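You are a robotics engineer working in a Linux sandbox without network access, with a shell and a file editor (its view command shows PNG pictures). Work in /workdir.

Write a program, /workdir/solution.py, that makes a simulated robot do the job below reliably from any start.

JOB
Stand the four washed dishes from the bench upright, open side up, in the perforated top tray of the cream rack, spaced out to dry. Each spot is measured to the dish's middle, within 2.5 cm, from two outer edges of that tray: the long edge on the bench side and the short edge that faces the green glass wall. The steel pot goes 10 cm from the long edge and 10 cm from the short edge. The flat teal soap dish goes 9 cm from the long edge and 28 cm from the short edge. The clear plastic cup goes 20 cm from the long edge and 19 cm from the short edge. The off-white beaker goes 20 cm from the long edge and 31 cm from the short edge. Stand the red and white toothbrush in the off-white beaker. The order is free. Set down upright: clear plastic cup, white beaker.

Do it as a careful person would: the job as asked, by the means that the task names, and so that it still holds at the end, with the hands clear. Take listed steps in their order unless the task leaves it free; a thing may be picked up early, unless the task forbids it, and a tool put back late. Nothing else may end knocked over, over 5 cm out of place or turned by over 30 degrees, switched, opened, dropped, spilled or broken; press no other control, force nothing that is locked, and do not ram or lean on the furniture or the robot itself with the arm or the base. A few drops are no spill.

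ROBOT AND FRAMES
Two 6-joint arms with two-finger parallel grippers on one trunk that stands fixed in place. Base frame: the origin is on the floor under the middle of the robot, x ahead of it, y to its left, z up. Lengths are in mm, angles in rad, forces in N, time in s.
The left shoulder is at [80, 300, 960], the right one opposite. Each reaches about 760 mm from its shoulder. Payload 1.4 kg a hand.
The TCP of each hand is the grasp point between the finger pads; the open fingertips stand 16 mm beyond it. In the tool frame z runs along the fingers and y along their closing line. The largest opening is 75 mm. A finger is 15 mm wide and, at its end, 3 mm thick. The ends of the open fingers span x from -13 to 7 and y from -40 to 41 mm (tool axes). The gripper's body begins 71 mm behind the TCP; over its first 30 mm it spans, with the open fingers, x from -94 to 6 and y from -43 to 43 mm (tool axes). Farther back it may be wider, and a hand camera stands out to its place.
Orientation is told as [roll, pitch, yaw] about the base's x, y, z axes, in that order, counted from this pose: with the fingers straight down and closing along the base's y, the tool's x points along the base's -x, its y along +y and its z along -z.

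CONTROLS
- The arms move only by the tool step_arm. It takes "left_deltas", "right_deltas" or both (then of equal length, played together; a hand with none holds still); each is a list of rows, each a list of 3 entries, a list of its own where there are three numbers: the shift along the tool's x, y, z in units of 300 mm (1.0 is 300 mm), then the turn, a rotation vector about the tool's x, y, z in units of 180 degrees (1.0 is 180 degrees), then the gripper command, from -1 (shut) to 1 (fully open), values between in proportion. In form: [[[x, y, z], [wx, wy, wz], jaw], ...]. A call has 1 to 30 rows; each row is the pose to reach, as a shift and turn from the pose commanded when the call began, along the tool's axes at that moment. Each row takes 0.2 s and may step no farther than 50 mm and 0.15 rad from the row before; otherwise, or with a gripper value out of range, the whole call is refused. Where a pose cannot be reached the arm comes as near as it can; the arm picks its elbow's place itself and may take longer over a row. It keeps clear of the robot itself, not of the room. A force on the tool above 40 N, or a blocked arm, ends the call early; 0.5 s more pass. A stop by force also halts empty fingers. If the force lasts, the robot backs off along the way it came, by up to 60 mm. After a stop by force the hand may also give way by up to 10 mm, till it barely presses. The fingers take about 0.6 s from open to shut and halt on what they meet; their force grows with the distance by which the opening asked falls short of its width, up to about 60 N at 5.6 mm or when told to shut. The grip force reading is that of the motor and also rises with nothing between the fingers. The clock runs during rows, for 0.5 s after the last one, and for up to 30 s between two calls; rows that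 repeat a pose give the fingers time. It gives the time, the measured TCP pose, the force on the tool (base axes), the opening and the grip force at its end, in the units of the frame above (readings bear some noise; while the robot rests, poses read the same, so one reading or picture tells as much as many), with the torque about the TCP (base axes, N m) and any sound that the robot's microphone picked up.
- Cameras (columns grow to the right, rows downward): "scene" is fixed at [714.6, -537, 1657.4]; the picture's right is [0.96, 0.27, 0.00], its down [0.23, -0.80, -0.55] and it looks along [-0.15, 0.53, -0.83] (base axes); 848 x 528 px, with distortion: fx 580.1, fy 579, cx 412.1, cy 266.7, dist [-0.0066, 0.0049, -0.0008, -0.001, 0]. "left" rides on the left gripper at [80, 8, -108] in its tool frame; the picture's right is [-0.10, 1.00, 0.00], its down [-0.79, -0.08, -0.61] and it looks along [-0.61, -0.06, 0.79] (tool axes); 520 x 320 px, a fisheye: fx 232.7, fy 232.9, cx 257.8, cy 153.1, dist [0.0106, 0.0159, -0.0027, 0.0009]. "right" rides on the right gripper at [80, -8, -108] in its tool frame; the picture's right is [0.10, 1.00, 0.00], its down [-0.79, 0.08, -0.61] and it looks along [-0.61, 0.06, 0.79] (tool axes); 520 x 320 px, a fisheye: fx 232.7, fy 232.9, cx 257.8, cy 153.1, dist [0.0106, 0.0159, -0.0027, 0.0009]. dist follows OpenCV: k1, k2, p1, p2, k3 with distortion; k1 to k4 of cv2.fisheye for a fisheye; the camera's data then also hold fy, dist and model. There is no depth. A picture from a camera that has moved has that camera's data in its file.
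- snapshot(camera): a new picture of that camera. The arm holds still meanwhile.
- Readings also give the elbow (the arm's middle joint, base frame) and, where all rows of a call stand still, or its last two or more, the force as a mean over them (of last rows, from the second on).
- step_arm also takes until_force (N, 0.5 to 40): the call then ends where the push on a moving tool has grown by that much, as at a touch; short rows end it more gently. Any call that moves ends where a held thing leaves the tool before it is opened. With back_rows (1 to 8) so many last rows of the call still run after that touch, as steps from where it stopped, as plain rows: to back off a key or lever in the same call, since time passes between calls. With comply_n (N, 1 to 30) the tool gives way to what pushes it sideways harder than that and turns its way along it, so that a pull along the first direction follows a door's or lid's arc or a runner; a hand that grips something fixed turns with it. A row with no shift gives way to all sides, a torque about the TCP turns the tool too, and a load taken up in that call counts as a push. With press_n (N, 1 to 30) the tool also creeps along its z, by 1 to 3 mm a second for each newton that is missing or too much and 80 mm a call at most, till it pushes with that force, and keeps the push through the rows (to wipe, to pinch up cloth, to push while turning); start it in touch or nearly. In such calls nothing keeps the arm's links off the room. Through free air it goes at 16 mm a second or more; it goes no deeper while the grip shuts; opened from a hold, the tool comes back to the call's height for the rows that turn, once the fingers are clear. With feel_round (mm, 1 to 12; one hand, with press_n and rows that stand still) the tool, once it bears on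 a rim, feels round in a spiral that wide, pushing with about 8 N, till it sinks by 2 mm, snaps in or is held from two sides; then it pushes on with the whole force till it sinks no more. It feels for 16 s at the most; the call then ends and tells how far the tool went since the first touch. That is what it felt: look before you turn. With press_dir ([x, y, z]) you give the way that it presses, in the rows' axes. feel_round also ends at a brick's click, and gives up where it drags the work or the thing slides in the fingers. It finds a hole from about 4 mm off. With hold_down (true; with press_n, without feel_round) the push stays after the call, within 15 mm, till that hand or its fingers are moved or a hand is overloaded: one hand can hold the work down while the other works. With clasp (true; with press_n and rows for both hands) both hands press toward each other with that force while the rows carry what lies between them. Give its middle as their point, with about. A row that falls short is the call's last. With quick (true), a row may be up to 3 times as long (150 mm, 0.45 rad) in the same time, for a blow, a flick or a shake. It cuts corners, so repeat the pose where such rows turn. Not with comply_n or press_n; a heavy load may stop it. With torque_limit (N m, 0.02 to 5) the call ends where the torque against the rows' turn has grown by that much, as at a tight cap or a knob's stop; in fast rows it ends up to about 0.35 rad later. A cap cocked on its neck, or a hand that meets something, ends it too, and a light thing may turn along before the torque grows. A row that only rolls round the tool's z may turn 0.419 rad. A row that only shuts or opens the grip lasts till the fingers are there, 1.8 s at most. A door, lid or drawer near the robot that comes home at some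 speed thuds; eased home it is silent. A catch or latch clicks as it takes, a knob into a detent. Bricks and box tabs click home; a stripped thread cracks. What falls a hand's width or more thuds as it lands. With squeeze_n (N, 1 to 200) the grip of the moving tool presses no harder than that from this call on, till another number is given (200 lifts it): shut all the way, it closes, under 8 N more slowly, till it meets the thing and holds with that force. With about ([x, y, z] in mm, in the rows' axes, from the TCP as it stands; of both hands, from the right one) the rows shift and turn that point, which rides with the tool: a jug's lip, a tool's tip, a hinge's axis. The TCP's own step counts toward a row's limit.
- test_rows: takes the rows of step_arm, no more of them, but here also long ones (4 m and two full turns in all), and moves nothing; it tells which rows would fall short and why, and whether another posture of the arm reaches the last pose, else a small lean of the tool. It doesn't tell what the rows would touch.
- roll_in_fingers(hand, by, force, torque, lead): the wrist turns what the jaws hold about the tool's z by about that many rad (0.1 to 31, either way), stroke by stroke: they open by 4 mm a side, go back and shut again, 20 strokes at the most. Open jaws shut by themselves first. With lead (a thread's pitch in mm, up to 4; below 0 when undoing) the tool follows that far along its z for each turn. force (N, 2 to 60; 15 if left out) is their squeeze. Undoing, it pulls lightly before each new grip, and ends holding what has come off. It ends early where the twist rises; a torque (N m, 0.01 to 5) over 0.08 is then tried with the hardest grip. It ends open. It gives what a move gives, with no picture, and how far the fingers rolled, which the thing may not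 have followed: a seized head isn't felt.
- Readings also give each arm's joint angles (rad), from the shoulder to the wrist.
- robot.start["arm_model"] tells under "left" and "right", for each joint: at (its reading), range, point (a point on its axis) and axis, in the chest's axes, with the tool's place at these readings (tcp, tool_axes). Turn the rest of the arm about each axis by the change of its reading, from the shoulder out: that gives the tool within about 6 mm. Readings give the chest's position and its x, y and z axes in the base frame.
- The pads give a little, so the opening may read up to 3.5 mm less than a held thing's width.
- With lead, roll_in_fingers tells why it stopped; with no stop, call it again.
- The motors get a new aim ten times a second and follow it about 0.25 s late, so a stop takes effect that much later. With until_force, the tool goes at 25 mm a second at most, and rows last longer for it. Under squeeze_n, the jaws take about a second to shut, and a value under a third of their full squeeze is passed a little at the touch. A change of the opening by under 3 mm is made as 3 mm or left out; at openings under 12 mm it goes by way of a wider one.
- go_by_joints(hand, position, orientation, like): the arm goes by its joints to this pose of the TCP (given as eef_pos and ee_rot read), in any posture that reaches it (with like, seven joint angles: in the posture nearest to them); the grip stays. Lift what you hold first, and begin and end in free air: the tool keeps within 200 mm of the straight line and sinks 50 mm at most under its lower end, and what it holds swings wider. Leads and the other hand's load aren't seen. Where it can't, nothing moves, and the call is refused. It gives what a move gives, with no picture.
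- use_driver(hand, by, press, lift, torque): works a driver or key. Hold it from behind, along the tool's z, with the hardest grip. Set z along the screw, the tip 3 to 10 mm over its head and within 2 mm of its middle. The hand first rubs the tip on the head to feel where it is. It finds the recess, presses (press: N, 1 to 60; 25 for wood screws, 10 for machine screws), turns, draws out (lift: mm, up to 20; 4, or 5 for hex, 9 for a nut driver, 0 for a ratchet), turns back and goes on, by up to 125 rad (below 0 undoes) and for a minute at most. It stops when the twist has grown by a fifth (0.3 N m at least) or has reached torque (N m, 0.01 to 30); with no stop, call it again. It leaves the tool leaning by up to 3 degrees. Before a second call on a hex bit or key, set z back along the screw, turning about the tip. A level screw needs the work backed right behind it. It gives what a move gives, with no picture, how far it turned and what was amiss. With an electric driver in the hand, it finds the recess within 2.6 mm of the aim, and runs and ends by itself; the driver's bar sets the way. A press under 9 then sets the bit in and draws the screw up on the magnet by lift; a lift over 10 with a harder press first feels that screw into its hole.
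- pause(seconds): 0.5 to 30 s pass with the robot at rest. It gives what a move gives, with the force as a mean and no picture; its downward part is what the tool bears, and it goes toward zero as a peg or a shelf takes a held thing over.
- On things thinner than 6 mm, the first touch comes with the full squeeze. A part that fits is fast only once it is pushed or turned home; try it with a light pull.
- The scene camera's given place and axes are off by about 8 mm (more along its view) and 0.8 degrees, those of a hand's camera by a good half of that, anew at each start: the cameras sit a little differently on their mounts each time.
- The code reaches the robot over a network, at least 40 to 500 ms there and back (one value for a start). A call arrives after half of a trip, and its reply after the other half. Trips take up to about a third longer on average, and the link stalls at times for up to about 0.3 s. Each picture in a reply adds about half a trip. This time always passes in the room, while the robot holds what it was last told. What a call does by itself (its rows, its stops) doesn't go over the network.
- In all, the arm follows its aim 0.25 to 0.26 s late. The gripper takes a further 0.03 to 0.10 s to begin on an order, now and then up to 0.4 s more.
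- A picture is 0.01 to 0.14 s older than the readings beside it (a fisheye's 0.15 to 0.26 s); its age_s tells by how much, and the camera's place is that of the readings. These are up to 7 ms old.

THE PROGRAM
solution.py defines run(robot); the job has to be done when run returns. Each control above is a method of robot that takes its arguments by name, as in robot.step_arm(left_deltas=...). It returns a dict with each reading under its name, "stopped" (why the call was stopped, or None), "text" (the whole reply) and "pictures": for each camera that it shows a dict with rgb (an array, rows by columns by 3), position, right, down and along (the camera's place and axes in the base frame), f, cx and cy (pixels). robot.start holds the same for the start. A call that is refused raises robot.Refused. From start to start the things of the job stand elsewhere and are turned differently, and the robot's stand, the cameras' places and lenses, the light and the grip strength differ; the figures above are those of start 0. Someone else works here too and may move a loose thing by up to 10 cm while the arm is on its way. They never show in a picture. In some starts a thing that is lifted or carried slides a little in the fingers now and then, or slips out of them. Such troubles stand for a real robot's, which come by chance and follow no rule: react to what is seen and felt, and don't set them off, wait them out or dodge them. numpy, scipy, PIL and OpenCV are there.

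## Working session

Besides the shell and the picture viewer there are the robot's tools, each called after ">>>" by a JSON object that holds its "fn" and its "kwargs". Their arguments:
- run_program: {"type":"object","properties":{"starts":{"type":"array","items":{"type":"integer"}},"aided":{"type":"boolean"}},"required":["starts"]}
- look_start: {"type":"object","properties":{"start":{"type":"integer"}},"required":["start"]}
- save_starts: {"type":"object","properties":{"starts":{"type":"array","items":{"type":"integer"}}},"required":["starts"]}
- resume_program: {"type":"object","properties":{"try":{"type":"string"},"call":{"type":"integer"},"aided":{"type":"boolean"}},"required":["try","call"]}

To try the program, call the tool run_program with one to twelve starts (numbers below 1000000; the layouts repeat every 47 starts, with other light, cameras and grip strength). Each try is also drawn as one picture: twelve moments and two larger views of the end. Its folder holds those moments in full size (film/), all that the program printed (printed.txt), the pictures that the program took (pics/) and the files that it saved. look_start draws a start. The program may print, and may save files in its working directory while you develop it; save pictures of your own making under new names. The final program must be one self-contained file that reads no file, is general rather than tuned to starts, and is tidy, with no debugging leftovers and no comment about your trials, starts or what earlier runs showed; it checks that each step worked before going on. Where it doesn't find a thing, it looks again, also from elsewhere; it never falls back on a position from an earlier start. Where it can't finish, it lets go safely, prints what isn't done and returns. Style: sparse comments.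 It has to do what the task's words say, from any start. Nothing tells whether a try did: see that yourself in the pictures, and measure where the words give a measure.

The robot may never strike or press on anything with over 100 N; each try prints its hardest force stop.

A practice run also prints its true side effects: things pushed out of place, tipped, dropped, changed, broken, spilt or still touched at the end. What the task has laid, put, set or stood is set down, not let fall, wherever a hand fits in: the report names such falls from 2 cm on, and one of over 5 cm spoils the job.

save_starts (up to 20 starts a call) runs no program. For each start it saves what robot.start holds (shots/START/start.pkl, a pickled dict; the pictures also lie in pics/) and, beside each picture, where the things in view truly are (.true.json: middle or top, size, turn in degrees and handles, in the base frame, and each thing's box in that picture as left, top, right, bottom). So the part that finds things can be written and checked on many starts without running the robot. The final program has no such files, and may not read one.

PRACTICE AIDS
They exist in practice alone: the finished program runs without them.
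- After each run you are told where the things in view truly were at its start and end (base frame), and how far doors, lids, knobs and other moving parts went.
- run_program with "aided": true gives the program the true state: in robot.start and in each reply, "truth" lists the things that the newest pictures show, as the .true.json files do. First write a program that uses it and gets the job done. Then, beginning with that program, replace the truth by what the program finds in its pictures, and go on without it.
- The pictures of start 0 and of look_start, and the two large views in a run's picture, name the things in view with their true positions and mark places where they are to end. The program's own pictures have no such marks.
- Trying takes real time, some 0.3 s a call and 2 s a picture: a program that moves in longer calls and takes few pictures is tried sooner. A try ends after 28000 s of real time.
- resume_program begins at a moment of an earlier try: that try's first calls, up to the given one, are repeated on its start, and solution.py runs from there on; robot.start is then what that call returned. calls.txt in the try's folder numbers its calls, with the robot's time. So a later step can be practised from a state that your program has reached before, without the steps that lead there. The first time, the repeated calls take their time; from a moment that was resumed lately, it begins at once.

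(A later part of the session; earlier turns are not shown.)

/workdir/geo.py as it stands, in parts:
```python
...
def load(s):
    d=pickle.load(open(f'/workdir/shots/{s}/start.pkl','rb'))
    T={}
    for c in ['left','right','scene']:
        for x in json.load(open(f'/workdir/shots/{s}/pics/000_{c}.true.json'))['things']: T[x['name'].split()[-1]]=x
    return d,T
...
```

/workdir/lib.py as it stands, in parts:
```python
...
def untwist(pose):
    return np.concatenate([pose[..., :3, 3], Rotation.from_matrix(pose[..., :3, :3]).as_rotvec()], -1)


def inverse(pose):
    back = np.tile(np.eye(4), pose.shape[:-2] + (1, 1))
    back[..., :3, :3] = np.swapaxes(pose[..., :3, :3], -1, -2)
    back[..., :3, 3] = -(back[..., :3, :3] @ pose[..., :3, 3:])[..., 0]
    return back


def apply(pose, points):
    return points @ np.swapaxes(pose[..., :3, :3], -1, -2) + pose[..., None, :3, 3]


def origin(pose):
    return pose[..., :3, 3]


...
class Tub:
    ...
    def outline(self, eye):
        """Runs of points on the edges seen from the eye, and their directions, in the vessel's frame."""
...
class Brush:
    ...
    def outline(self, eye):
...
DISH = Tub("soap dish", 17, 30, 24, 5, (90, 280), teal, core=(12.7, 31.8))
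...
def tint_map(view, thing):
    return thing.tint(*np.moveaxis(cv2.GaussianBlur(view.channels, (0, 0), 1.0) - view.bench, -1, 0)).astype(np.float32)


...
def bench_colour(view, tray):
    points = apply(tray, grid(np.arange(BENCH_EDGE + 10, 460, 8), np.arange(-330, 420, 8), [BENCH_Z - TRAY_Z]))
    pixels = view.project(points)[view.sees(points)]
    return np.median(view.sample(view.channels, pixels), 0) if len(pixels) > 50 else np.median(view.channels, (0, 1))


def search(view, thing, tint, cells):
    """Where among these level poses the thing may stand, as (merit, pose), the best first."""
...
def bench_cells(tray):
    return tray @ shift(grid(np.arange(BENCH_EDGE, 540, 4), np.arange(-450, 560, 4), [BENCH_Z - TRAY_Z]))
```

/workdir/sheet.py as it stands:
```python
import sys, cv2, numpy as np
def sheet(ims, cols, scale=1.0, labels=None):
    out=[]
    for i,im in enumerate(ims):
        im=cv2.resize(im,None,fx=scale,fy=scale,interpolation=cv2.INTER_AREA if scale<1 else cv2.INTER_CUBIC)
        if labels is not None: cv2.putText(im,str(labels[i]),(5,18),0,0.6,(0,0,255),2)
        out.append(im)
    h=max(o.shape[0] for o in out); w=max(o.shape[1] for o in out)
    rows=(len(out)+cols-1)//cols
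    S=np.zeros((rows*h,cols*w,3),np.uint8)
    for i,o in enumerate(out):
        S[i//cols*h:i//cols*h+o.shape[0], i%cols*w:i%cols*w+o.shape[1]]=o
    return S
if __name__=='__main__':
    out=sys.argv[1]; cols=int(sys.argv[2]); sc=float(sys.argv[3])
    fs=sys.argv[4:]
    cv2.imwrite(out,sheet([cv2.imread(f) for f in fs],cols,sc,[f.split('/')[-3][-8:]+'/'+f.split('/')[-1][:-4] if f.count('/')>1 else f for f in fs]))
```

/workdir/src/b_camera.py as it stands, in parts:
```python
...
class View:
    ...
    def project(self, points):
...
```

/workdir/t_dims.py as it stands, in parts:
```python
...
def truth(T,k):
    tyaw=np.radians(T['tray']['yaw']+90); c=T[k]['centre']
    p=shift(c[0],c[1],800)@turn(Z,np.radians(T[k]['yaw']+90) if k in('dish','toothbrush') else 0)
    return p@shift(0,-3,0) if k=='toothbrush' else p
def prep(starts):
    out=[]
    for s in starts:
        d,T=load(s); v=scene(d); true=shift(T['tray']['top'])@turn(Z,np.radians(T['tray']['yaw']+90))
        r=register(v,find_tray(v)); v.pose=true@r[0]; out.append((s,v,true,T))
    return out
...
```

```bash
cd /workdir && cat build.py && cat src/a_geometry.py
```

```text
import glob,sys
def source(extra=()):
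    return ''.join(open(f).read() for f in sorted(glob.glob('/workdir/src/*.py'))+list(extra))
if __name__=='__main__':
    open('/workdir/lib.py','w').write(source())
    open('/workdir/solution.py','w').write(source(sys.argv[1:]).rstrip()+'\n')
"""Stand the washed dishes in the rack's top tray and the toothbrush in the beaker.

The holes in the tray serve as a calibration target for the cameras and both arms. The things are found
by fitting their outlines to the pictures, and each grasp is chosen so that the hand is clear both where
it takes the thing and where it sets it down. Lengths are in mm; poses are 4x4 matrices in the base frame.
"""
import copy
import itertools

import cv2
import numpy as np
from scipy import ndimage
from scipy.optimize import least_squares, minimize
from scipy.spatial.transform import Rotation

X, Y, Z = range(3)
BENCH_Z, TRAY_Z, RIM_Z = 800.0, 820.0, 851.0
TRAY_HALF = np.array([133.0, 190.0])
BENCH_EDGE = 162.0
HOLE_PITCH = 10.5
HOLES = np.array([(i, j) for i in range(-9, 10) for j in range(-14, 15) if (i + j) % 2 == 0])


# ---------------------------------------------------------------- poses

def shift(*xyz):
    offset = np.stack(np.broadcast_arrays(*xyz), -1) if len(xyz) == 3 else np.asarray(xyz[0], float)
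    pose = np.tile(np.eye(4), offset.shape[:-1] + (1, 1))
    pose[..., :3, 3] = offset
    return pose


def turn(axis, angle):
    angle = np.asarray(angle, float)
    i, j = (axis + 1) % 3, (axis + 2) % 3
    pose = np.tile(np.eye(4), angle.shape + (1, 1))
    pose[..., i, i] = pose[..., j, j] = np.cos(angle)
    pose[..., j, i] = np.sin(angle)
    pose[..., i, j] = -np.sin(angle)
    return pose


def twist(vector):
    """The pose of a shift (first three entries) and a rotation vector (last three)."""
    pose = shift(vector[..., :3])
    pose[..., :3, :3] = Rotation.from_rotvec(vector[..., 3:]).as_matrix()
    return pose


def untwist(pose):
    return np.concatenate([pose[..., :3, 3], Rotation.from_matrix(pose[..., :3, :3]).as_rotvec()], -1)


def inverse(pose):
    back = np.tile(np.eye(4), pose.shape[:-2] + (1, 1))
    back[..., :3, :3] = np.swapaxes(pose[..., :3, :3], -1, -2)
    back[..., :3, 3] = -(back[..., :3, :3] @ pose[..., :3, 3:])[..., 0]
    return back


def apply(pose, points):
    return points @ np.swapaxes(pose[..., :3, :3], -1, -2) + pose[..., None, :3, 3]


def origin(pose):
    return pose[..., :3, 3]


def heading(pose):
    return np.arctan2(pose[..., 1, 0], pose[..., 0, 0])


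def norm(vectors):
    return np.sqrt((vectors * vectors).sum(-1))


def grid(*axes):
    return np.stack(np.meshgrid(*axes, indexing="ij"), -1).reshape(-1, len(axes)).astype(float)


# ---------------------------------------------------------------- arm model

UPPER_ARM, FOREARM, FOREARM_BEND = 264.0, np.hypot(245, 60), np.arctan2(60, 245)
FINGERS_DOWN = np.diag([-1.0, 1.0, -1.0, 1.0])
WRIST_TO_TOOL = turn(Y, np.pi / 2) @ shift(44, 0, 166.3)
JOINT_LOW = np.array([-2.3, -1.45, 0.42, -1.46, -1.44, -1.98])
JOINT_HIGH = np.array([2.3, 1.95, 2.95, 1.46, 1.44, 1.98])
OPEN = 75.0
TIP = 16.5


def link_frames(side, q):
    """Shoulder, elbow, forearm's end, wrist and tool for joints (swing, shoulder, elbow, pitch, yaw, roll)."""
    shoulder = shift(60, 300 * side, 960) @ turn(Z, q[..., 0]) @ shift(20, 0, 0) @ turn(Y, q[..., 1])
    elbow = shoulder @ shift(0, 0, UPPER_ARM) @ turn(Y, q[..., 2] - np.pi / 2)
    end = elbow @ shift(245, 0, 60) @ turn(Y, q[..., 3])
    wrist = end @ shift(74, 0, 0) @ turn(Z, q[..., 4]) @ turn(X, q[..., 5])
    return shoulder, elbow, end, wrist, wrist @ WRIST_TO_TOOL


def forward(side, q):
    return link_frames(side, q)[-1]


def solve_joints(side, tool):
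    """Joints for a tool pose; out of reach the elbow comes out straight, which is past its limit."""
    wrist = tool @ inverse(WRIST_TO_TOOL)
    x, y, z = np.moveaxis(origin(wrist) - [60, 300 * side, 960], -1, 0)
    swing = np.arctan2(y, x)
    axes = turn(Z, -swing) @ wrist
    pitch = np.arctan2(-axes[..., 2, 0], axes[..., 0, 0])
    out, up = np.hypot(x, y) - 20 - 74 * np.cos(pitch), z + 74 * np.sin(pitch)
    bend = np.arccos(np.clip((out ** 2 + up ** 2 - UPPER_ARM ** 2 - FOREARM ** 2) / (2 * UPPER_ARM * FOREARM), -1, 1))
    shoulder = np.arctan2(out, up) - np.arctan2(FOREARM * np.sin(bend), UPPER_ARM + FOREARM * np.cos(bend))
    elbow = bend + FOREARM_BEND
    return np.stack([swing, shoulder, elbow, pitch - shoulder - elbow + np.pi / 2,
                     np.arcsin(np.clip(axes[..., 1, 0], -1, 1)), np.arctan2(-axes[..., 1, 2], axes[..., 1, 1])], -1)


def finger_balls():
    """Balls (x, y, z, radius) that fill one wedge-shaped finger, y counted from its pad."""
    balls = []
    for z in (15, 12, 8, 3, -3, -10, -18, -27, -37, -48):
        radius = np.interp(z, [-50, -10, TIP], [13.5, 3.0, 1.5])
        pad = np.interp(z, [-55, -10], [3, 0])
        back = np.interp(z, [-48, -42, TIP], [-94, -63, -5])
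        count = int((5 - back) / max(2.2 * radius, 5)) + 1
        balls += [(x, pad + radius, z, radius) for x in np.linspace(5 - radius, back + radius, count)]
    return np.array(balls)


FINGER = finger_balls()
PALM = np.array([(x, y, -74, 14) for x in (-81, -56, -32, -8) for y in (-32, 0, 32)]
                + [(-44, 0, -102, 30), (-44, 0, -135, 30), (-44, 0, -166, 34), (-82, 0, -95, 18)], float)


def hand_balls(side, gap, camera=True):
    finger = FINGER + [0, gap / 2, 0, 0]
    stalk = [(x, 5 * side, -122, 7) for x in (0, 16, 32, 48, 64)] + [(84, 8 * side, -121, 17)]
    return np.vstack([finger, finger * [1, -1, 1, 1], PALM] + ([stalk] if camera else []))


LINK_BALLS = [np.array(balls, float) for balls in (
    [(0, 0, z, 42) for z in (0, 55, 110, 165, 220, 264)],
    [(x, 0, min(x, 60), 38) for x in (45, 95, 145, 195)],
    [(0, 0, 0, 42), (74, 0, 55, 42)])]


def placed(pose, balls):
    radii = np.broadcast_to(balls[:, 3:], pose.shape[:-2] + (len(balls), 1))
    return np.concatenate([apply(pose, balls[:, :3]), radii], -1)


def arm_balls(side, q, gap, camera=True):
    frames = link_frames(side, q)
    parts = [placed(frame, balls) for frame, balls in zip(frames, LINK_BALLS)]
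    return np.concatenate(parts + [placed(frames[-1], hand_balls(side, gap, camera))], -2)
```

```bash
cd /workdir && cat src/b_camera.py src/c_things.py
```

```text
# ---------------------------------------------------------------- pictures

class View:
    """A picture with its camera. Channels: log brightness, warmth and greenness."""

    def __init__(self, picture):
        self.pose = shift(picture["position"])
        axes = np.array([picture["right"], picture["down"], picture["along"]], float).T
        self.pose[:3, :3] = Rotation.from_matrix(axes).as_matrix()
        self.focal = np.array([picture["f"], picture.get("fy", picture["f"])])
        self.centre = np.array([picture["cx"], picture["cy"]])
        self.dist = np.array(picture["dist"], float)
        self.fisheye = picture["model"] == "fisheye"
        red, green, blue = np.moveaxis(np.log(picture["rgb"].astype(np.float32) + 12), -1, 0)
        self.channels = np.dstack([(red + green + blue) / 3, red - blue, green - (red + blue) / 2])
        self.edge_maps = {}
        self.clear = np.zeros(red.shape, np.uint8)
        self.clear[2:-2, 2:-2] = 1
        if self.fisheye:
            rows, columns = np.indices(red.shape)
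            self.clear[np.hypot(columns - self.centre[0], rows - self.centre[1]) > 1.08 * self.focal[0]] = 0

    def at(self, pose):
        view = copy.copy(self)
        view.pose = pose
        return view

    def project(self, points):
        local = (points - origin(self.pose)) @ self.pose[:3, :3]
        x, y, z = np.moveaxis(local, -1, 0)
        if self.fisheye:
            off_axis = np.hypot(x, y) + 1e-9
            angle = np.minimum(np.arctan2(off_axis, z), 1.6)
            scale = angle * np.polyval([*self.dist[::-1], 1], angle * angle) / off_axis
            return np.stack([x * scale, y * scale], -1) * self.focal + self.centre
        k1, k2, p1, p2, k3 = self.dist
        x, y = (np.clip(value / np.maximum(z, 1), -1.5, 1.5) for value in (x, y))
        r2 = x * x + y * y
        scale = np.polyval([k3, k2, k1, 1], r2)
        return np.stack([x * scale + 2 * p1 * x * y + p2 * (r2 + 2 * x * x),
                         y * scale + 2 * p2 * x * y + p1 * (r2 + 2 * y * y)], -1) * self.focal + self.centre

    def sample(self, image, pixels):
        flat = pixels.reshape(-1, pixels.shape[-2], 2).astype(np.float32)
        values = cv2.remap(image, flat, None, cv2.INTER_LINEAR)
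        return values.reshape(pixels.shape[:-1] + image.shape[2:])

    def edges(self, blur, shading):
        """Gradients across and down the picture, scaled so that every clear edge peaks near one."""
        if (blur, shading) not in self.edge_maps:
            smooth = cv2.GaussianBlur(self.channels, (0, 0), blur) * np.float32([shading, 2.5, 2])
            across, down = (cv2.Sobel(smooth, -1, *order, scale=1 / 8) for order in ((1, 0), (0, 1)))
            window = np.ones((2 * round(2 * blur) + 1,) * 2, np.uint8)
            scale = cv2.dilate(np.sqrt((across ** 2 + down ** 2).sum(-1)), window)[..., None] + 0.022 / blur
            self.edge_maps[blur, shading] = across / scale, down / scale
        return self.edge_maps[blur, shading]

    def sees(self, points):
        return self.sample(self.clear, self.project(points)) > 0

    def hide(self, balls, margin=2.0):
        """Leave out the part of the picture that these balls cover."""
        self.clear = self.clear.copy()
        local = apply(inverse(self.pose), balls[:, :3])
        size = self.focal[0] * (1.25 * balls[:, 3] + margin) / (norm(local) if self.fisheye else local[:, Z])
        for pixel, radius, depth in zip(self.project(balls[:, :3]), size, local[:, Z]):
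            if depth > 20:
                cv2.circle(self.clear, tuple(np.round(pixel).astype(int).tolist()), int(radius + 1), 0, -1)
        return self

    def hide_thing(self, thing, pose):
        self.clear = self.clear.copy()
        outline = cv2.convexHull(self.project(apply(pose, thing.balls[:, :3])).round().astype(np.int32))
        cv2.fillConvexPoly(self.clear, outline, 0)
        cv2.polylines(self.clear, [outline], True, 0, 7)
        return self


# ---------------------------------------------------------------- the tray as a calibration target

def dark_spots(view, tray, reach):
    """Centres, in the plane of the tray's floor, of the round dark spots within reach of its middle."""
    steps = np.arange(-reach, reach + 1.0)
    pixels = view.project(apply(tray, grid(steps, steps, [0]))).reshape(len(steps), len(steps), 2)
    plane = view.sample(view.channels[..., 0] - 0.3 * view.channels[..., 1], pixels)
    fine = cv2.GaussianBlur(plane, (0, 0), 2.3)
    depth = cv2.GaussianBlur(plane, (0, 0), 5) - fine
    xx, yy, xy = (cv2.Sobel(fine, -1, *order) for order in ((0, 2), (2, 0), (1, 1)))
    is_round = np.hypot(xx - yy, 2 * xy) < 0.55 * (xx + yy)
    peaks = (depth == ndimage.maximum_filter(depth, 9)) & (depth > 0.015) & is_round
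    i, j = np.nonzero((peaks & (view.sample(view.clear, pixels) > 0))[1:-1, 1:-1]) + np.ones((2, 1), int)

    def vertex(before, after):
        return (before - after) / (2 * (before + after - 2 * depth[i, j]) - 1e-9)

    return np.stack([steps[i] + vertex(depth[i - 1, j], depth[i + 1, j]),
                     steps[j] + vertex(depth[i, j - 1], depth[i, j + 1]), 0 * i], -1)


def nearest_holes(spots):
    diagonal = np.round(spots[:, :2] @ [[1, 1], [1, -1]] / (2 * HOLE_PITCH))
    holes = diagonal @ [[1, 1], [1, -1]]
    return holes, norm(spots[:, :2] - holes * HOLE_PITCH)


def on_floor(holes):
    return np.c_[holes * HOLE_PITCH, np.zeros(len(holes))]


def register(view, tray):
    """The camera's pose in the tray's frame and the number of holes that speak for it, or None."""
    spots = dark_spots(view, tray, 235)
    if len(spots) < 40:
        return None
    apart = norm(spots[:, None] - spots)
    in_lattice = (abs(apart - 1.41 * HOLE_PITCH) < 2.8).sum(1) >= 4
    seed = np.argmax((apart[:, in_lattice] < 45).sum(1) * in_lattice - 0.04 * norm(spots))
    given = view.at(inverse(tray) @ view.pose)
    pixels, rays = given.project(spots), spots - origin(given.pose)
    start = shift(on_floor(nearest_holes(spots)[0])[seed] - spots[seed]) @ given.pose
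    rays = rays @ start[:3, :3]

    def pairs(change):
        pose = start @ twist(change)
        down = rays @ pose[:3, :3].T
        return nearest_holes(origin(pose) - down * (pose[Z, 3] / down[:, Z:]))

    spread = np.array([8, 8, 12, 0.015, 0.015, 0.015]) * (4 if view.fisheye else 1)
    change = np.zeros(6)
    for radius in (25, 35, 50, 70, 100, 150, 500, 500):
        holes, miss = pairs(change)
        used = (apart[seed] < radius) & (miss < (4 if radius < 60 else 2.5))
        if used.sum() < 4:
            return None
        change = least_squares(
            lambda c: np.r_[2 * (view.at(start @ twist(c)).project(on_floor(holes[used])) - pixels[used]).ravel(),
                            c / spread], change, loss="soft_l1", x_scale=spread).x
    holes, miss = pairs(change)
    found = {tuple(hole) for hole in holes[miss < 2].astype(int)}

    def support(step):
        """The lattice repeats, so its outermost rows have to tell which hole is which."""
        pose = shift(*step * HOLE_PITCH, 0) @ start @ twist(change)
        floor = on_floor(HOLES)
        at_rim = floor + (origin(pose) - floor) * (RIM_Z - TRAY_Z) / pose[Z, 3]
        visible = view.at(pose).sees(floor) & (abs(at_rim[:, :2]) < TRAY_HALF - 8).all(1)
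        hit = np.array([tuple(hole) in found for hole in HOLES - step])
        return hit.sum() - 0.6 * (visible & ~hit).sum(), pose

    steps = [np.array(step) for step in itertools.product(range(-5, 6), repeat=2) if sum(step) % 2 == 0]
    votes, pose = max(map(support, steps), key=lambda result: result[0])
    return (pose, votes) if votes > 60 else None


def find_tray(view):
    """The tray's pose: its x points across the long edge to the bench, its y away from the green wall."""
    area = shift(430, 0, TRAY_Z)
    spots = dark_spots(view, area, 430)[:, :2]
    links = spots[:, None] - spots
    neighbours = abs(norm(links) - 1.41 * HOLE_PITCH) < 1.3
    inner = neighbours.sum(1) >= 4
    if inner.sum() < 20:
        return None
    links = links[inner][neighbours[inner]]
    yaw = np.angle(-np.exp(4j * np.arctan2(links[:, 1], links[:, 0])).sum()) / 4
    middle = area @ shift(*np.median(spots[inner], 0), 0)
    fits = []
    for quarter in (-1, 0, 1):
        guess = middle @ turn(Z, yaw + quarter * np.pi / 2)
        fit = register(view, guess) if guess[:2, X] @ origin(guess)[:2] > 0 else None
        if fit:
            fits.append(fit)
    if not fits:
        return None
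    seen = view.pose @ inverse(max(fits, key=lambda fit: fit[1])[0])
    ray = origin(seen) - origin(view.pose)
    return shift(origin(seen) + ray * (TRAY_Z - seen[Z, 3]) / ray[Z]) @ turn(Z, heading(seen))


# ---------------------------------------------------------------- the things

RUN = 4


class Tub:
    """An open vessel. Its plan is a rectangle (half sides: core) grown by a radius; its origin is under its middle."""

    def __init__(self, name, height, top, foot, lip, spot, tint, core=(0, 0)):
        self.name, self.height, self.top, self.foot, self.lip = name, height, top, foot, lip
        self.spot, self.tint, self.core = spot, tint, np.array(core, float)
        self.is_round = not any(core)
        self.shading = 1.0 if self.is_round else 0.15
        self.flare = np.arctan2(top - foot, height)
        self.anchor = np.array([0, 0, height / 2])
        self.size = top + norm(self.core)
        self.body = np.vstack([self.ring(12, share * self.radius(z), z)[0] for share in (0.3, 0.7)
                               for z in (0.3 * height, 0.75 * height)])
        shell = [self.ring(24, self.radius(z) - 3, z)[0] for z in np.linspace(3, height - 3, 2 + int(height > 30))]
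        self.balls = np.c_[np.vstack(shell), np.full(24 * len(shell), 3.0)]

    def radius(self, z):
        return self.foot + (self.top - self.foot) * np.clip(z / self.height, 0, 1)

    def ring(self, count, radius, z):
        """Points round the vessel and the outward directions there."""
        angle = (np.arange(count) + 0.5) * 2 * np.pi / count
        far = np.stack([np.cos(angle), np.sin(angle)], -1) * (self.core + self.top) * 1.1
        core = np.clip(far, -self.core, self.core)
        outward = (far - core) / norm(far - core)[:, None]
        return np.c_[core + radius * outward, np.full(count, z)], np.c_[outward, np.zeros(count)]

    def outline(self, eye):
        """Runs of points on the edges seen from the eye, and their directions, in the vessel's frame."""
        rim, outward = (part.reshape(-1, RUN, 3) for part in self.ring(64, self.top, self.height))
        foot = self.ring(64, self.foot, 1.0)[0].reshape(-1, RUN, 3)
        facing = ((eye - rim) * (outward - [0, 0, np.tan(self.flare)])).sum((1, 2)) > 0
        along = np.cross([0, 0, 1], outward)
        if not self.is_round:
            near = ((eye - rim) * outward).sum((1, 2)) > 0
            silhouette = np.where(near[:, None, None], rim - [0, 0, 5], rim - [0, 0, 1.5])
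            return np.where(facing[:, None, None], foot + [0, 0, 2], silhouette), along
        points = [rim - facing[:, None, None] * self.lip * outward, foot[facing]]
        directions = [along, along[facing]]
        grazing = self.foot + eye[Z] * np.tan(self.flare)
        if norm(eye[:2]) > 1.05 * abs(grazing):
            for sign in (-1, 1):
                angle = np.arctan2(eye[Y], eye[X]) + sign * np.arccos(grazing / norm(eye[:2]))
                z = np.linspace(0.1, 0.92, 3 * RUN) * self.height
                side = np.stack([self.radius(z) * np.cos(angle), self.radius(z) * np.sin(angle), z], -1)
                points.append(side.reshape(-1, RUN, 3))
                directions.append(np.gradient(side, axis=0).reshape(-1, RUN, 3))
        return np.vstack(points), np.vstack(directions)

    def distance(self, points, hollow=False):
        beside = norm(np.maximum(abs(points[..., :2]) - self.core, 0)) - self.radius(points[..., Z])
        if hollow:
            beside = np.where(points[..., Z] > 3, abs(beside + self.lip / 2) - self.lip / 2, beside)
        above = abs(points[..., Z] - self.height / 2) - self.height / 2
        return np.hypot(np.maximum(beside, 0), np.maximum(above, 0)) + np.minimum(np.maximum(beside, above), 0)


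class Brush:
    """The toothbrush lying along x, head at -x; its origin is under its middle."""

    name, is_round, height, size, shading = "toothbrush", False, 10.0, 88.0, 0.4
    axis_z = 4.7
    anchor = np.array([14.5, 0, axis_z])
    body = np.vstack([grid(np.linspace(0, 29, 8), [0], [axis_z]), grid(np.linspace(-83, -63, 6), [2], [axis_z])])
    balls = np.c_[grid(np.linspace(-82, 83, 16), [0], [axis_z]), np.full(16, axis_z)]

    @staticmethod
    def tint(light, warm, green):
        return ramp(warm, 0.03, 0.15) * ramp(-green, 0.04, 0.14)

    def outline(self, eye):
        across = np.array([0, self.axis_z - eye[Z], eye[Y]])
        across /= norm(across)
        points, directions = [], []
        for start, end, aside, radius in ((-84, -62, 4, 7), (-55, -8, 0, 3), (0, 13, 0, 4.7), (17, 30, 0, 4.7), (38, 82, 0, 4.5)):
            for sign in (-1, 1):
                points.append(grid(np.linspace(start, end, RUN), [aside], [self.axis_z]) + sign * radius * across)
                directions.append(np.tile([1.0, 0, 0], (RUN, 1)))
        for x in (-87, -59, -3, 32, 87):
            points.append([x, 0, self.axis_z] + np.linspace(-2.5, 2.5, RUN)[:, None] * across)
            directions.append(np.tile(across, (RUN, 1)))
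        return np.array(points), np.array(directions)

    def distance(self, points, hollow=False):
        return norm(np.maximum(abs(points - [0, 0, self.axis_z]) - [82, 0, 0], 0)) - 6


def ramp(value, low, high):
    return np.clip((value - low) / (high - low), 0, 1)


def dark_steel(light, warm, green):
    return ramp(-light, 0.25, 0.55) * ramp(warm, -0.03, 0.01) * ramp(-warm, -0.2, -0.12) * ramp(-green, -0.08, -0.04)


def teal(light, warm, green):
    return ramp(-warm, 0.1, 0.18) * ramp(green, 0.02, 0.05) * ramp(warm, -0.55, -0.42)


def faint_blue(light, warm, green):
    return ramp(-warm, 0.015, 0.045) * ramp(warm, -0.18, -0.12)


def off_white(light, warm, green):
    return ramp(warm, 0.03, 0.08) * ramp(-warm, -0.35, -0.25) * ramp(green, -0.02, 0.01)


POT = Tub("steel pot", 51.5, 68, 64, 1.5, (100, 100), dark_steel)
DISH = Tub("soap dish", 17, 30, 24, 5, (90, 280), teal, core=(12.7, 31.8))
CUP = Tub("clear cup", 70.5, 30.5, 22.3, 0.5, (200, 190), faint_blue)
BEAKER = Tub("beaker", 84.5, 29, 26.3, 1.5, (200, 310), off_white)
BRUSH = Brush()
```

```bash
cd /workdir && cat src/d_finding.py t_tray.py t_dims.py t_search.py geo.py; ls; ls runs
```

```text
# ---------------------------------------------------------------- finding things

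COARSE, FINE = 2.0, 0.9


def edge_fit(view, thing, trials, blur):
    """For trial poses near the first: the summed support of the outline's runs, and how many are in view."""
    pose = trials[0]
    points, directions = thing.outline(origin(inverse(pose) @ view.pose))
    flat = points.reshape(-1, 3)
    along = view.project(apply(pose, flat + 0.3 * directions.reshape(-1, 3))) - view.project(apply(pose, flat))
    along = (along / (norm(along)[:, None] + 1e-9)).astype(np.float32)
    pixels = view.project(apply(trials, flat))
    across, down = (view.sample(image, pixels) for image in view.edges(blur, thing.shading))
    runs = (len(trials), -1, RUN, 3)
    normal = norm((across * along[:, 1:] - down * along[:, :1]).reshape(runs).mean(2))
    tangent = norm((across * along[:, :1] + down * along[:, 1:]).reshape(runs)).mean(2)
    seen = view.sample(view.clear, pixels).reshape(runs[:3]).min(2)
    return (np.maximum(normal - 0.5 * tangent, 0) * seen).sum(1), seen.sum(1)


def tint_map(view, thing):
    return thing.tint(*np.moveaxis(cv2.GaussianBlur(view.channels, (0, 0), 1.0) - view.bench, -1, 0)).astype(np.float32)


def tint_fit(view, tint, thing, trials):
    pixels = view.project(apply(trials, thing.body))
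    seen = view.sample(view.clear, pixels)
    return (view.sample(tint, pixels) * seen).sum(1) / (seen.sum(1) + 1)


def fit(views, thing, pose, spread, tints=None, pivot=None, firmness=0.01):
    """The pose near the given one whose outline fits best. Spread: shifts and turns about the pivot frame.

    Gives the pose, the support of its outline (0 to 1) and the number of the outline's runs in view.
    """
    spread = np.asarray(spread, float)
    free = np.flatnonzero(spread)
    if pivot is None:
        pivot = shift(apply(pose, thing.anchor[None])[0])
    inner = inverse(pivot) @ pose

    def poses(samples):
        changes = np.zeros((len(samples), 6))
        changes[:, free] = samples * spread[free]
        return pivot @ twist(changes) @ inner

    def support(trials, blur):
        total, seen = sum(np.array(edge_fit(view, thing, trials, blur)) for view in views)
        return (total + 0.3) / (seen + 2), seen

    random = np.random.default_rng(0)
    samples = np.vstack([np.zeros(len(free)), random.normal(size=(600 * len(free), len(free)))])
    for step in range(5 + 2 * len(free)):
        trials = poses(samples)
        merit = support(trials, COARSE if step < 1 + len(free) // 2 else FINE)[0] - firmness * (samples ** 2).sum(1)
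        for view, tint in zip(views, tints or ()):
            merit += 0.3 * tint_fit(view, tint, thing, trials) / len(views)
        elite = samples[np.argsort(-merit)[:10 * len(free)]]
        a, b, c = elite[(random.random((3, 70 * len(free))) ** 2 * len(elite)).astype(int)]
        samples = np.vstack([elite, a + 0.5 * (b - c) * random.random((len(a), 1))
                             + 0.2 * 0.7 ** step * random.normal(size=a.shape)])
    final = poses(samples[:1])
    quality, seen = support(final, FINE)
    return final[0], quality[0], int(seen[0])


def bench_colour(view, tray):
    points = apply(tray, grid(np.arange(BENCH_EDGE + 10, 460, 8), np.arange(-330, 420, 8), [BENCH_Z - TRAY_Z]))
    pixels = view.project(points)[view.sees(points)]
    return np.median(view.sample(view.channels, pixels), 0) if len(pixels) > 50 else np.median(view.channels, (0, 1))


def search(view, thing, tint, cells):
    """Where among these level poses the thing may stand, as (merit, pose), the best first."""
    at_anchor = shift(-thing.anchor * [1, 1, 0])
    if thing is BRUSH:
        cells = cells[view.sample(tint * view.clear, view.project(origin(cells) + [0, 0, BRUSH.axis_z])[None])[0] > 0.3]
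    else:
        cells = cells[tint_fit(view, tint, thing, cells) > (0.2 if thing.is_round else 0.6)]
    turns = turn(Z, np.arange(1 if thing.is_round else 90 if thing is BRUSH else 20) * np.pi / (45 if thing is BRUSH else 20))
    tiles = np.floor(origin(cells)[:, :2] / 60) @ [1, 100]
    rough = []
    for tile, spin in itertools.product(np.unique(tiles), turns):
        trials = cells[tiles == tile] @ spin @ at_anchor
        trials = np.roll(trials, len(trials) // 2, 0)
        total, seen = edge_fit(view, thing, trials, COARSE)
        merit = (total + 0.3) / (seen + 2) * np.sqrt(tint_fit(view, tint, thing, trials))
        rough.append((merit.max(), trials[merit.argmax()]))
    results = []
    for _, guess in sorted(rough, key=lambda result: -result[0]):
        if len(results) < 3 and all(norm(origin(guess) - origin(pose)) > 12 for _, pose in results):
            pose, quality, _ = fit([view], thing, guess, (3, 3, 0, 0, 0, 0 if thing.is_round else 0.05), [tint])
            results.append((quality * np.sqrt(tint_fit(view, tint, thing, pose[None])[0]), pose))
    return sorted(results, key=lambda result: -result[0])


def bench_cells(tray):
    return tray @ shift(grid(np.arange(BENCH_EDGE, 540, 4), np.arange(-450, 560, 4), [BENCH_Z - TRAY_Z]))


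from lib import *
from geo import load
import time,sys
np.set_printoptions(precision=1,suppress=True,linewidth=200)
def q_of(side,j): return np.array([-side*j[0],j[1],j[3],j[4],side*(j[5]-np.pi/2),-side*j[6]])
def scene(d):
    v=View(d['pictures']['scene'])
    for h,side in [('left',1),('right',-1)]: v.hide(arm_balls(side,q_of(side,d[h+'_joint angles']),75),8)
    return v
if __name__=='__main__':
  o=[];t=time.time()
  for s in range(47):
    d,T=load(s); v=scene(d)
    tr=find_tray(v); true=shift(T['tray']['top'])@turn(Z,np.radians(T['tray']['yaw']+90))
    if tr is None: print(s,None); continue
    e=untwist(inverse(true)@tr); r=register(v,tr); c=true@r[0]
    px=v.at(c).project(np.array([T[k]['centre'] for k in ['pot','beaker']]))
    o.append((s,*e[:2],np.degrees(e[5]),r[1]))
    if s in (0,12,27): cv2.imwrite(f'v/m{s}.png',(d['pictures']['scene']['rgb'][...,::-1]*(.5+.5*v.clear[...,None])).astype(np.uint8))
  o=np.array(o); print(o[:,1:].T, time.time()-t)
from t_tray import *
import pickle
KEY={'pot':POT,'beaker':BEAKER,'dish':DISH,'cup':CUP,'toothbrush':BRUSH}
def truth(T,k):
    tyaw=np.radians(T['tray']['yaw']+90); c=T[k]['centre']
    p=shift(c[0],c[1],800)@turn(Z,np.radians(T[k]['yaw']+90) if k in('dish','toothbrush') else 0)
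    return p@shift(0,-3,0) if k=='toothbrush' else p
def prep(starts):
    out=[]
    for s in starts:
        d,T=load(s); v=scene(d); true=shift(T['tray']['top'])@turn(Z,np.radians(T['tray']['yaw']+90))
        r=register(v,find_tray(v)); v.pose=true@r[0]; out.append((s,v,true,T))
    return out
if __name__=='__main__':
    D=prep(range(47)); pickle.dump(D,open('/tmp/D.pkl','wb'))
    for k,th in KEY.items():
        rows=[]
        for s,v,tr,T in D:
            P=apply(tr,grid(np.arange(175,450,8),np.arange(-320,400,8),[-20])); P=P[v.sees(P)]
            ref=np.median(v.sample(v.channels,v.project(P)),0)
            b=apply(truth(T,k),th.body); b=b[v.sees(b)]
            if len(b)<5: continue
            c=v.sample(cv2.GaussianBlur(v.channels,(0,0),1.),v.project(b))-ref
            rows.append(np.percentile(c,[15,50,85],axis=0).T.ravel())
        rows=np.array(rows); np.set_printoptions(precision=2); print(k,'L15 50 85 | warm | green'); print(np.percentile(rows,[0,10,50,90,100],axis=0))
    rows=[]
    for s,v,tr,T in D:
        P=apply(tr,grid(np.arange(175,450,3),np.arange(-320,400,3),[-20])); P=P[v.sees(P)]
        for k,th in KEY.items(): P=P[norm(P-origin(truth(T,k)))>th.size+60]
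        c=v.sample(cv2.GaussianBlur(v.channels,(0,0),1.),v.project(P)); rows.append(np.percentile(c-np.median(c,0),[2,15,85,98],axis=0).T.ravel())
    print('bench'); print(np.percentile(rows,[0,10,50,90,100],axis=0))
from t_dims import *
np.set_printoptions(precision=2)
from sheet import sheet
ims=[];lab=[]
def show(v,rgb,items,c,half=60,sc=2.5):
    im=cv2.resize(rgb[...,::-1],None,fx=sc,fy=sc,interpolation=cv2.INTER_CUBIC)
    for th,p in items:
        for u in v.project(apply(p,th.outline(origin(inverse(p)@v.pose))[0].reshape(-1,3))): cv2.circle(im,tuple(((u+.5)*sc-.5).round().astype(int).tolist()),1,(0,255,0),-1)
    return cv2.getRectSubPix(im,(int(2*half*sc),)*2,tuple((v.project(c[None])[0]*sc).tolist()))
R={k:[] for k in KEY}; t=time.time()
for s in range(int(sys.argv[1]),int(sys.argv[2])):
    (s,v,tr,T),=prep([s]); v.bench=bench_colour(v,tr)
    for k,th in KEY.items():
        true=truth(T,k)
        if v.sees(apply(true,th.balls[:,:3])).mean()<.8: continue
        r=search(v,th,tint_map(v,th),bench_cells(tr))
        if not r: print(s,k,'none'); continue
        if k in('pot','beaker','dish'): v0=copy.copy(v); v.hide_thing(th,r[0][1])
        e=untwist(inverse(true)@r[0][1]); a=0 if th.is_round else np.degrees(e[5]); a=(a+90)%180-90 if k=='dish' else a
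        d=origin(inverse(tr)@r[0][1])-origin(inverse(tr)@true)
        false=max([m for m,p in r if norm(origin(p)-origin(true))>30]+[0])
        R[k].append((d[0],d[1],a,r[0][0],false))
        if norm(d)>3.5 or abs(a)>3 or r[0][0]<false+.1:
            print(s,k,np.array(R[k][-1])); ims.append(show(v,load(s)[0]['pictures']['scene']['rgb'],[(th,r[0][1])],origin(true))); lab.append(s)
for k in R:
    a=np.array(R[k]); print(k,'mean',a.mean(0),'sd',a.std(0),'min merit',np.sort(a[:,3])[:4],'max false',np.sort(a[:,4])[-4:])
print(time.time()-t)
if ims: cv2.imwrite('v/a.png',sheet(ims[:18],6,labels=lab))
import numpy as np, cv2, pickle, json
from scipy.spatial.transform import Rotation as Rot
def rotv(v): return Rot.from_rotvec(v).as_matrix()
def rz(a): return rotv([0,0,a])
class Cam:
    def __init__(s, pic):
        s.rgb=pic.get('rgb'); s.p=np.array(pic['position'],float)
        R=np.array([pic['right'],pic['down'],pic['along']],float).T
        u,_,vt=np.linalg.svd(R); s.R=u@vt
        s.f=np.array([pic['f'],pic.get('fy',pic['f'])]); s.c=np.array([pic['cx'],pic['cy']])
        s.k=np.array(pic['dist'],float); s.fish=pic['model']=='fisheye'
    def project(s,P):
        q=(np.asarray(P,float)-s.p)@s.R
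        if s.fish:
            r=np.hypot(q[...,0],q[...,1])+1e-9; t=np.arctan2(r,q[...,2]); t2=t*t; k=s.k
            d=t*(1+t2*(k[0]+t2*(k[1]+t2*(k[2]+t2*k[3]))))
            return q[...,:2]*(d/r)[...,None]*s.f+s.c
        x=q[...,0]/q[...,2]; y=q[...,1]/q[...,2]; r2=x*x+y*y; k1,k2,p1,p2,k3=s.k
        g=1+r2*(k1+r2*(k2+r2*k3))
        return np.stack([x*g+2*p1*x*y+p2*(r2+2*x*x), y*g+p1*(r2+2*y*y)+2*p2*x*y],-1)*s.f+s.c
    def rays(s,uv):
        uv=np.asarray(uv,float); m=(uv-s.c)/s.f
        if s.fish:
            d=np.hypot(m[...,0],m[...,1])+1e-9; t=d.copy(); k=s.k
            for _ in range(12):
                t2=t*t; t=d/(1+t2*(k[0]+t2*(k[1]+t2*(k[2]+t2*k[3]))))
            q=np.concatenate([m*(np.sin(t)/d)[...,None],np.cos(t)[...,None]],-1)
        else:
            K=np.array([[s.f[0],0,s.c[0]],[0,s.f[1],s.c[1]],[0,0,1]])
            n=cv2.undistortPoints(uv.reshape(-1,1,2),K,s.k).reshape(uv.shape)
            q=np.concatenate([n,np.ones(n.shape[:-1]+(1,))],-1); q/=np.linalg.norm(q,axis=-1,keepdims=True)
        return q@s.R.T
    def hit(s,uv,z):
        d=s.rays(uv); return s.p+d*((z-s.p[2])/d[...,2])[...,None]
def load(s):
    d=pickle.load(open(f'/workdir/shots/{s}/start.pkl','rb'))
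    T={}
    for c in ['left','right','scene']:
        for x in json.load(open(f'/workdir/shots/{s}/pics/000_{c}.true.json'))['things']: T[x['name'].split()[-1]]=x
    return d,T
def rectify(cam,z,c,yaw,xr,yr,step=1.0,img=None):
    xs=np.arange(xr[0],xr[1],step); ys=np.arange(yr[0],yr[1],step)
    X,Y=np.meshgrid(xs,ys); P=np.stack([X,Y,0*X],-1)@rz(yaw).T+[c[0],c[1],z]
    uv=cam.project(P).astype(np.float32)
    return cv2.remap(cam.rgb if img is None else img,uv[...,0],uv[...,1],cv2.INTER_CUBIC)
an1.pkl
an1.py
an2.py
an3.py
an4.py
an5.py
build.py
cams.pkl
geo.py
ik.py
kin.py
lat.py
lib.py
pics
runs
sheet.py
shots
solution.py
src
start0
t_dims.py
t_dims2.py
t_search.py
t_tray.py
v
004_start0
005_start12
005_start6
006_start0
```

View /workdir/start0/pics/000_scene.png

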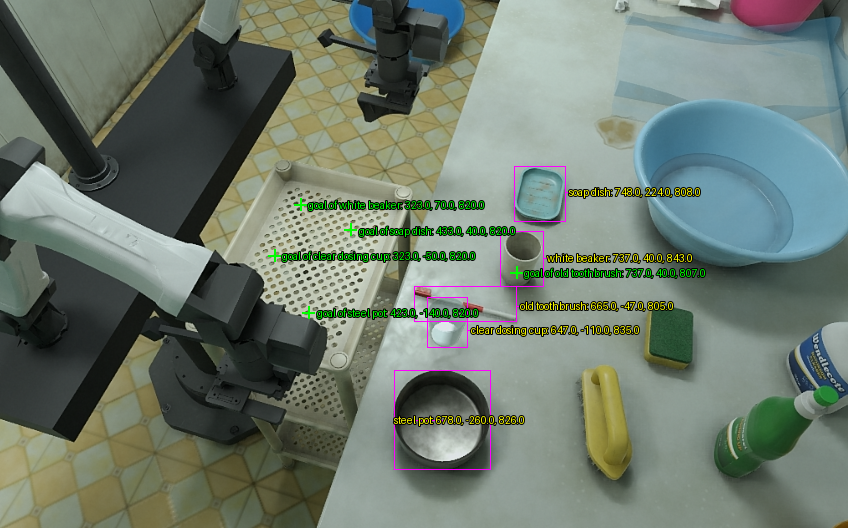

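```bash
cd /workdir && python3 build.py && cat > t_dish.py <<'EOF'
from t_dims import *
from sheet import sheet
ims=[];lab=[]
for s in [45,42,30,2,0,12,27,34]:
    (s,v,tr,T),=prep([s]); v.bench=bench_colour(v,tr)
    true=truth(T,'dish'); rgb=load(s)[0]['pictures']['scene']['rgb']
    r=search(v,DISH,tint_map(v,DISH),bench_cells(tr))
    sc=5
    im=cv2.resize(rgb[...,::-1],None,fx=sc,fy=sc,interpolation=cv2.INTER_CUBIC)
    c=tuple((v.project(origin(true)[None])[0]*sc).tolist())
    ims.append(cv2.getRectSubPix(im,(400,400),c)); lab.append(s)
    for p,col in [(true,(0,255,0)),(r[0][1],(0,0,255))]:
        for u in v.project(apply(p,DISH.outline(origin(inverse(p)@v.pose))[0].reshape(-1,3))): cv2.circle(im,tuple(((u+.5)*sc-.5).round().astype(int).tolist()),1,col,-1)
    ims.append(cv2.getRectSubPix(im,(400,400),c)); lab.append(s)
    print(s,T['dish'],untwist(inverse(true)@r[0][1]),origin(inverse(true)@v.pose))
cv2.imwrite('v/a.png',sheet(ims,4,labels=lab))
EOF
python3 t_dish.py
```

```text
45 {'name': 'soap dish', 'centre': [567.0, 563.0, 808.0], 'size': [122.0, 82.0, 17.0], 'yaw': -45.0, 'tilt': 0, 'foot_top_z': [800.0, 817.0], 'box': [514, 199, 568, 256]} [ 2.1 -9.7  0.   0.   0.  -0. ] [  23.4 -712.6  906.2]
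42 {'name': 'soap dish', 'centre': [540.0, 550.0, 808.0], 'size': [122.0, 82.0, 17.0], 'yaw': -45.0, 'tilt': 0, 'foot_top_z': [800.0, 817.0], 'box': [496, 168, 552, 222]} [-0.  -6.5  0.   0.   0.  -0. ] [-297.2 -784.2  930.6]
30 {'name': 'soap dish', 'centre': [582.0, 542.0, 808.0], 'size': [122.0, 82.0, 17.0], 'yaw': -45.0, 'tilt': 0, 'foot_top_z': [800.0, 817.0], 'box': [457, 181, 522, 236]} [-2.3 -5.6  0.   0.   0.  -0. ] [-466.3 -759.8  938.9]
2 {'name': 'soap dish', 'centre': [632.0, 163.0, 808.0], 'size': [122.0, 82.0, 17.0], 'yaw': -90.0, 'tilt': 0, 'foot_top_z': [800.0, 817.0], 'box': [446, 248, 513, 303]} [ 4.2 -4.2  0.   0.   0.   0. ] [ 483.1 -593.8 1114.3]
0 {'name': 'soap dish', 'centre': [748.0, 224.0, 808.0], 'size': [122.0, 82.0, 17.0], 'yaw': -90.0, 'tilt': 0, 'foot_top_z': [800.0, 817.0], 'box': [514, 166, 565, 221]} [ 2.  -1.9  0.   0.   0.  -0. ] [ -42.4 -759.6  862.3]
12 {'name': 'soap dish', 'centre': [580.0, 228.0, 808.0], 'size': [122.0, 82.0, 17.0], 'yaw': -90.0, 'tilt': 0, 'foot_top_z': [800.0, 817.0], 'box': [347, 209, 399, 254]} [ 0.5 -1.9  0.   0.   0.   0. ] [-319.4 -660.6  851.3]
27 {'name': 'soap dish', 'centre': [604.0, 115.0, 808.0], 'size': [122.0, 82.0, 17.0], 'yaw': -90.0, 'tilt': 0, 'foot_top_z': [800.0, 817.0], 'box': [310, 306, 376, 369]} [ 0.3 -1.7  0.   0.   0.  -0. ] [-350.3  342.4  889.9]
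34 {'name': 'soap dish', 'centre': [815.0, -177.0, 808.0], 'size': [122.0, 82.0, 17.0], 'yaw': -135.0, 'tilt': 0, 'foot_top_z': [800.0, 817.0], 'box': [213, 361, 300, 437]} [-0.5  0.1  0.   0.   0.   0. ] [-542.7  237.5  947.9]
```

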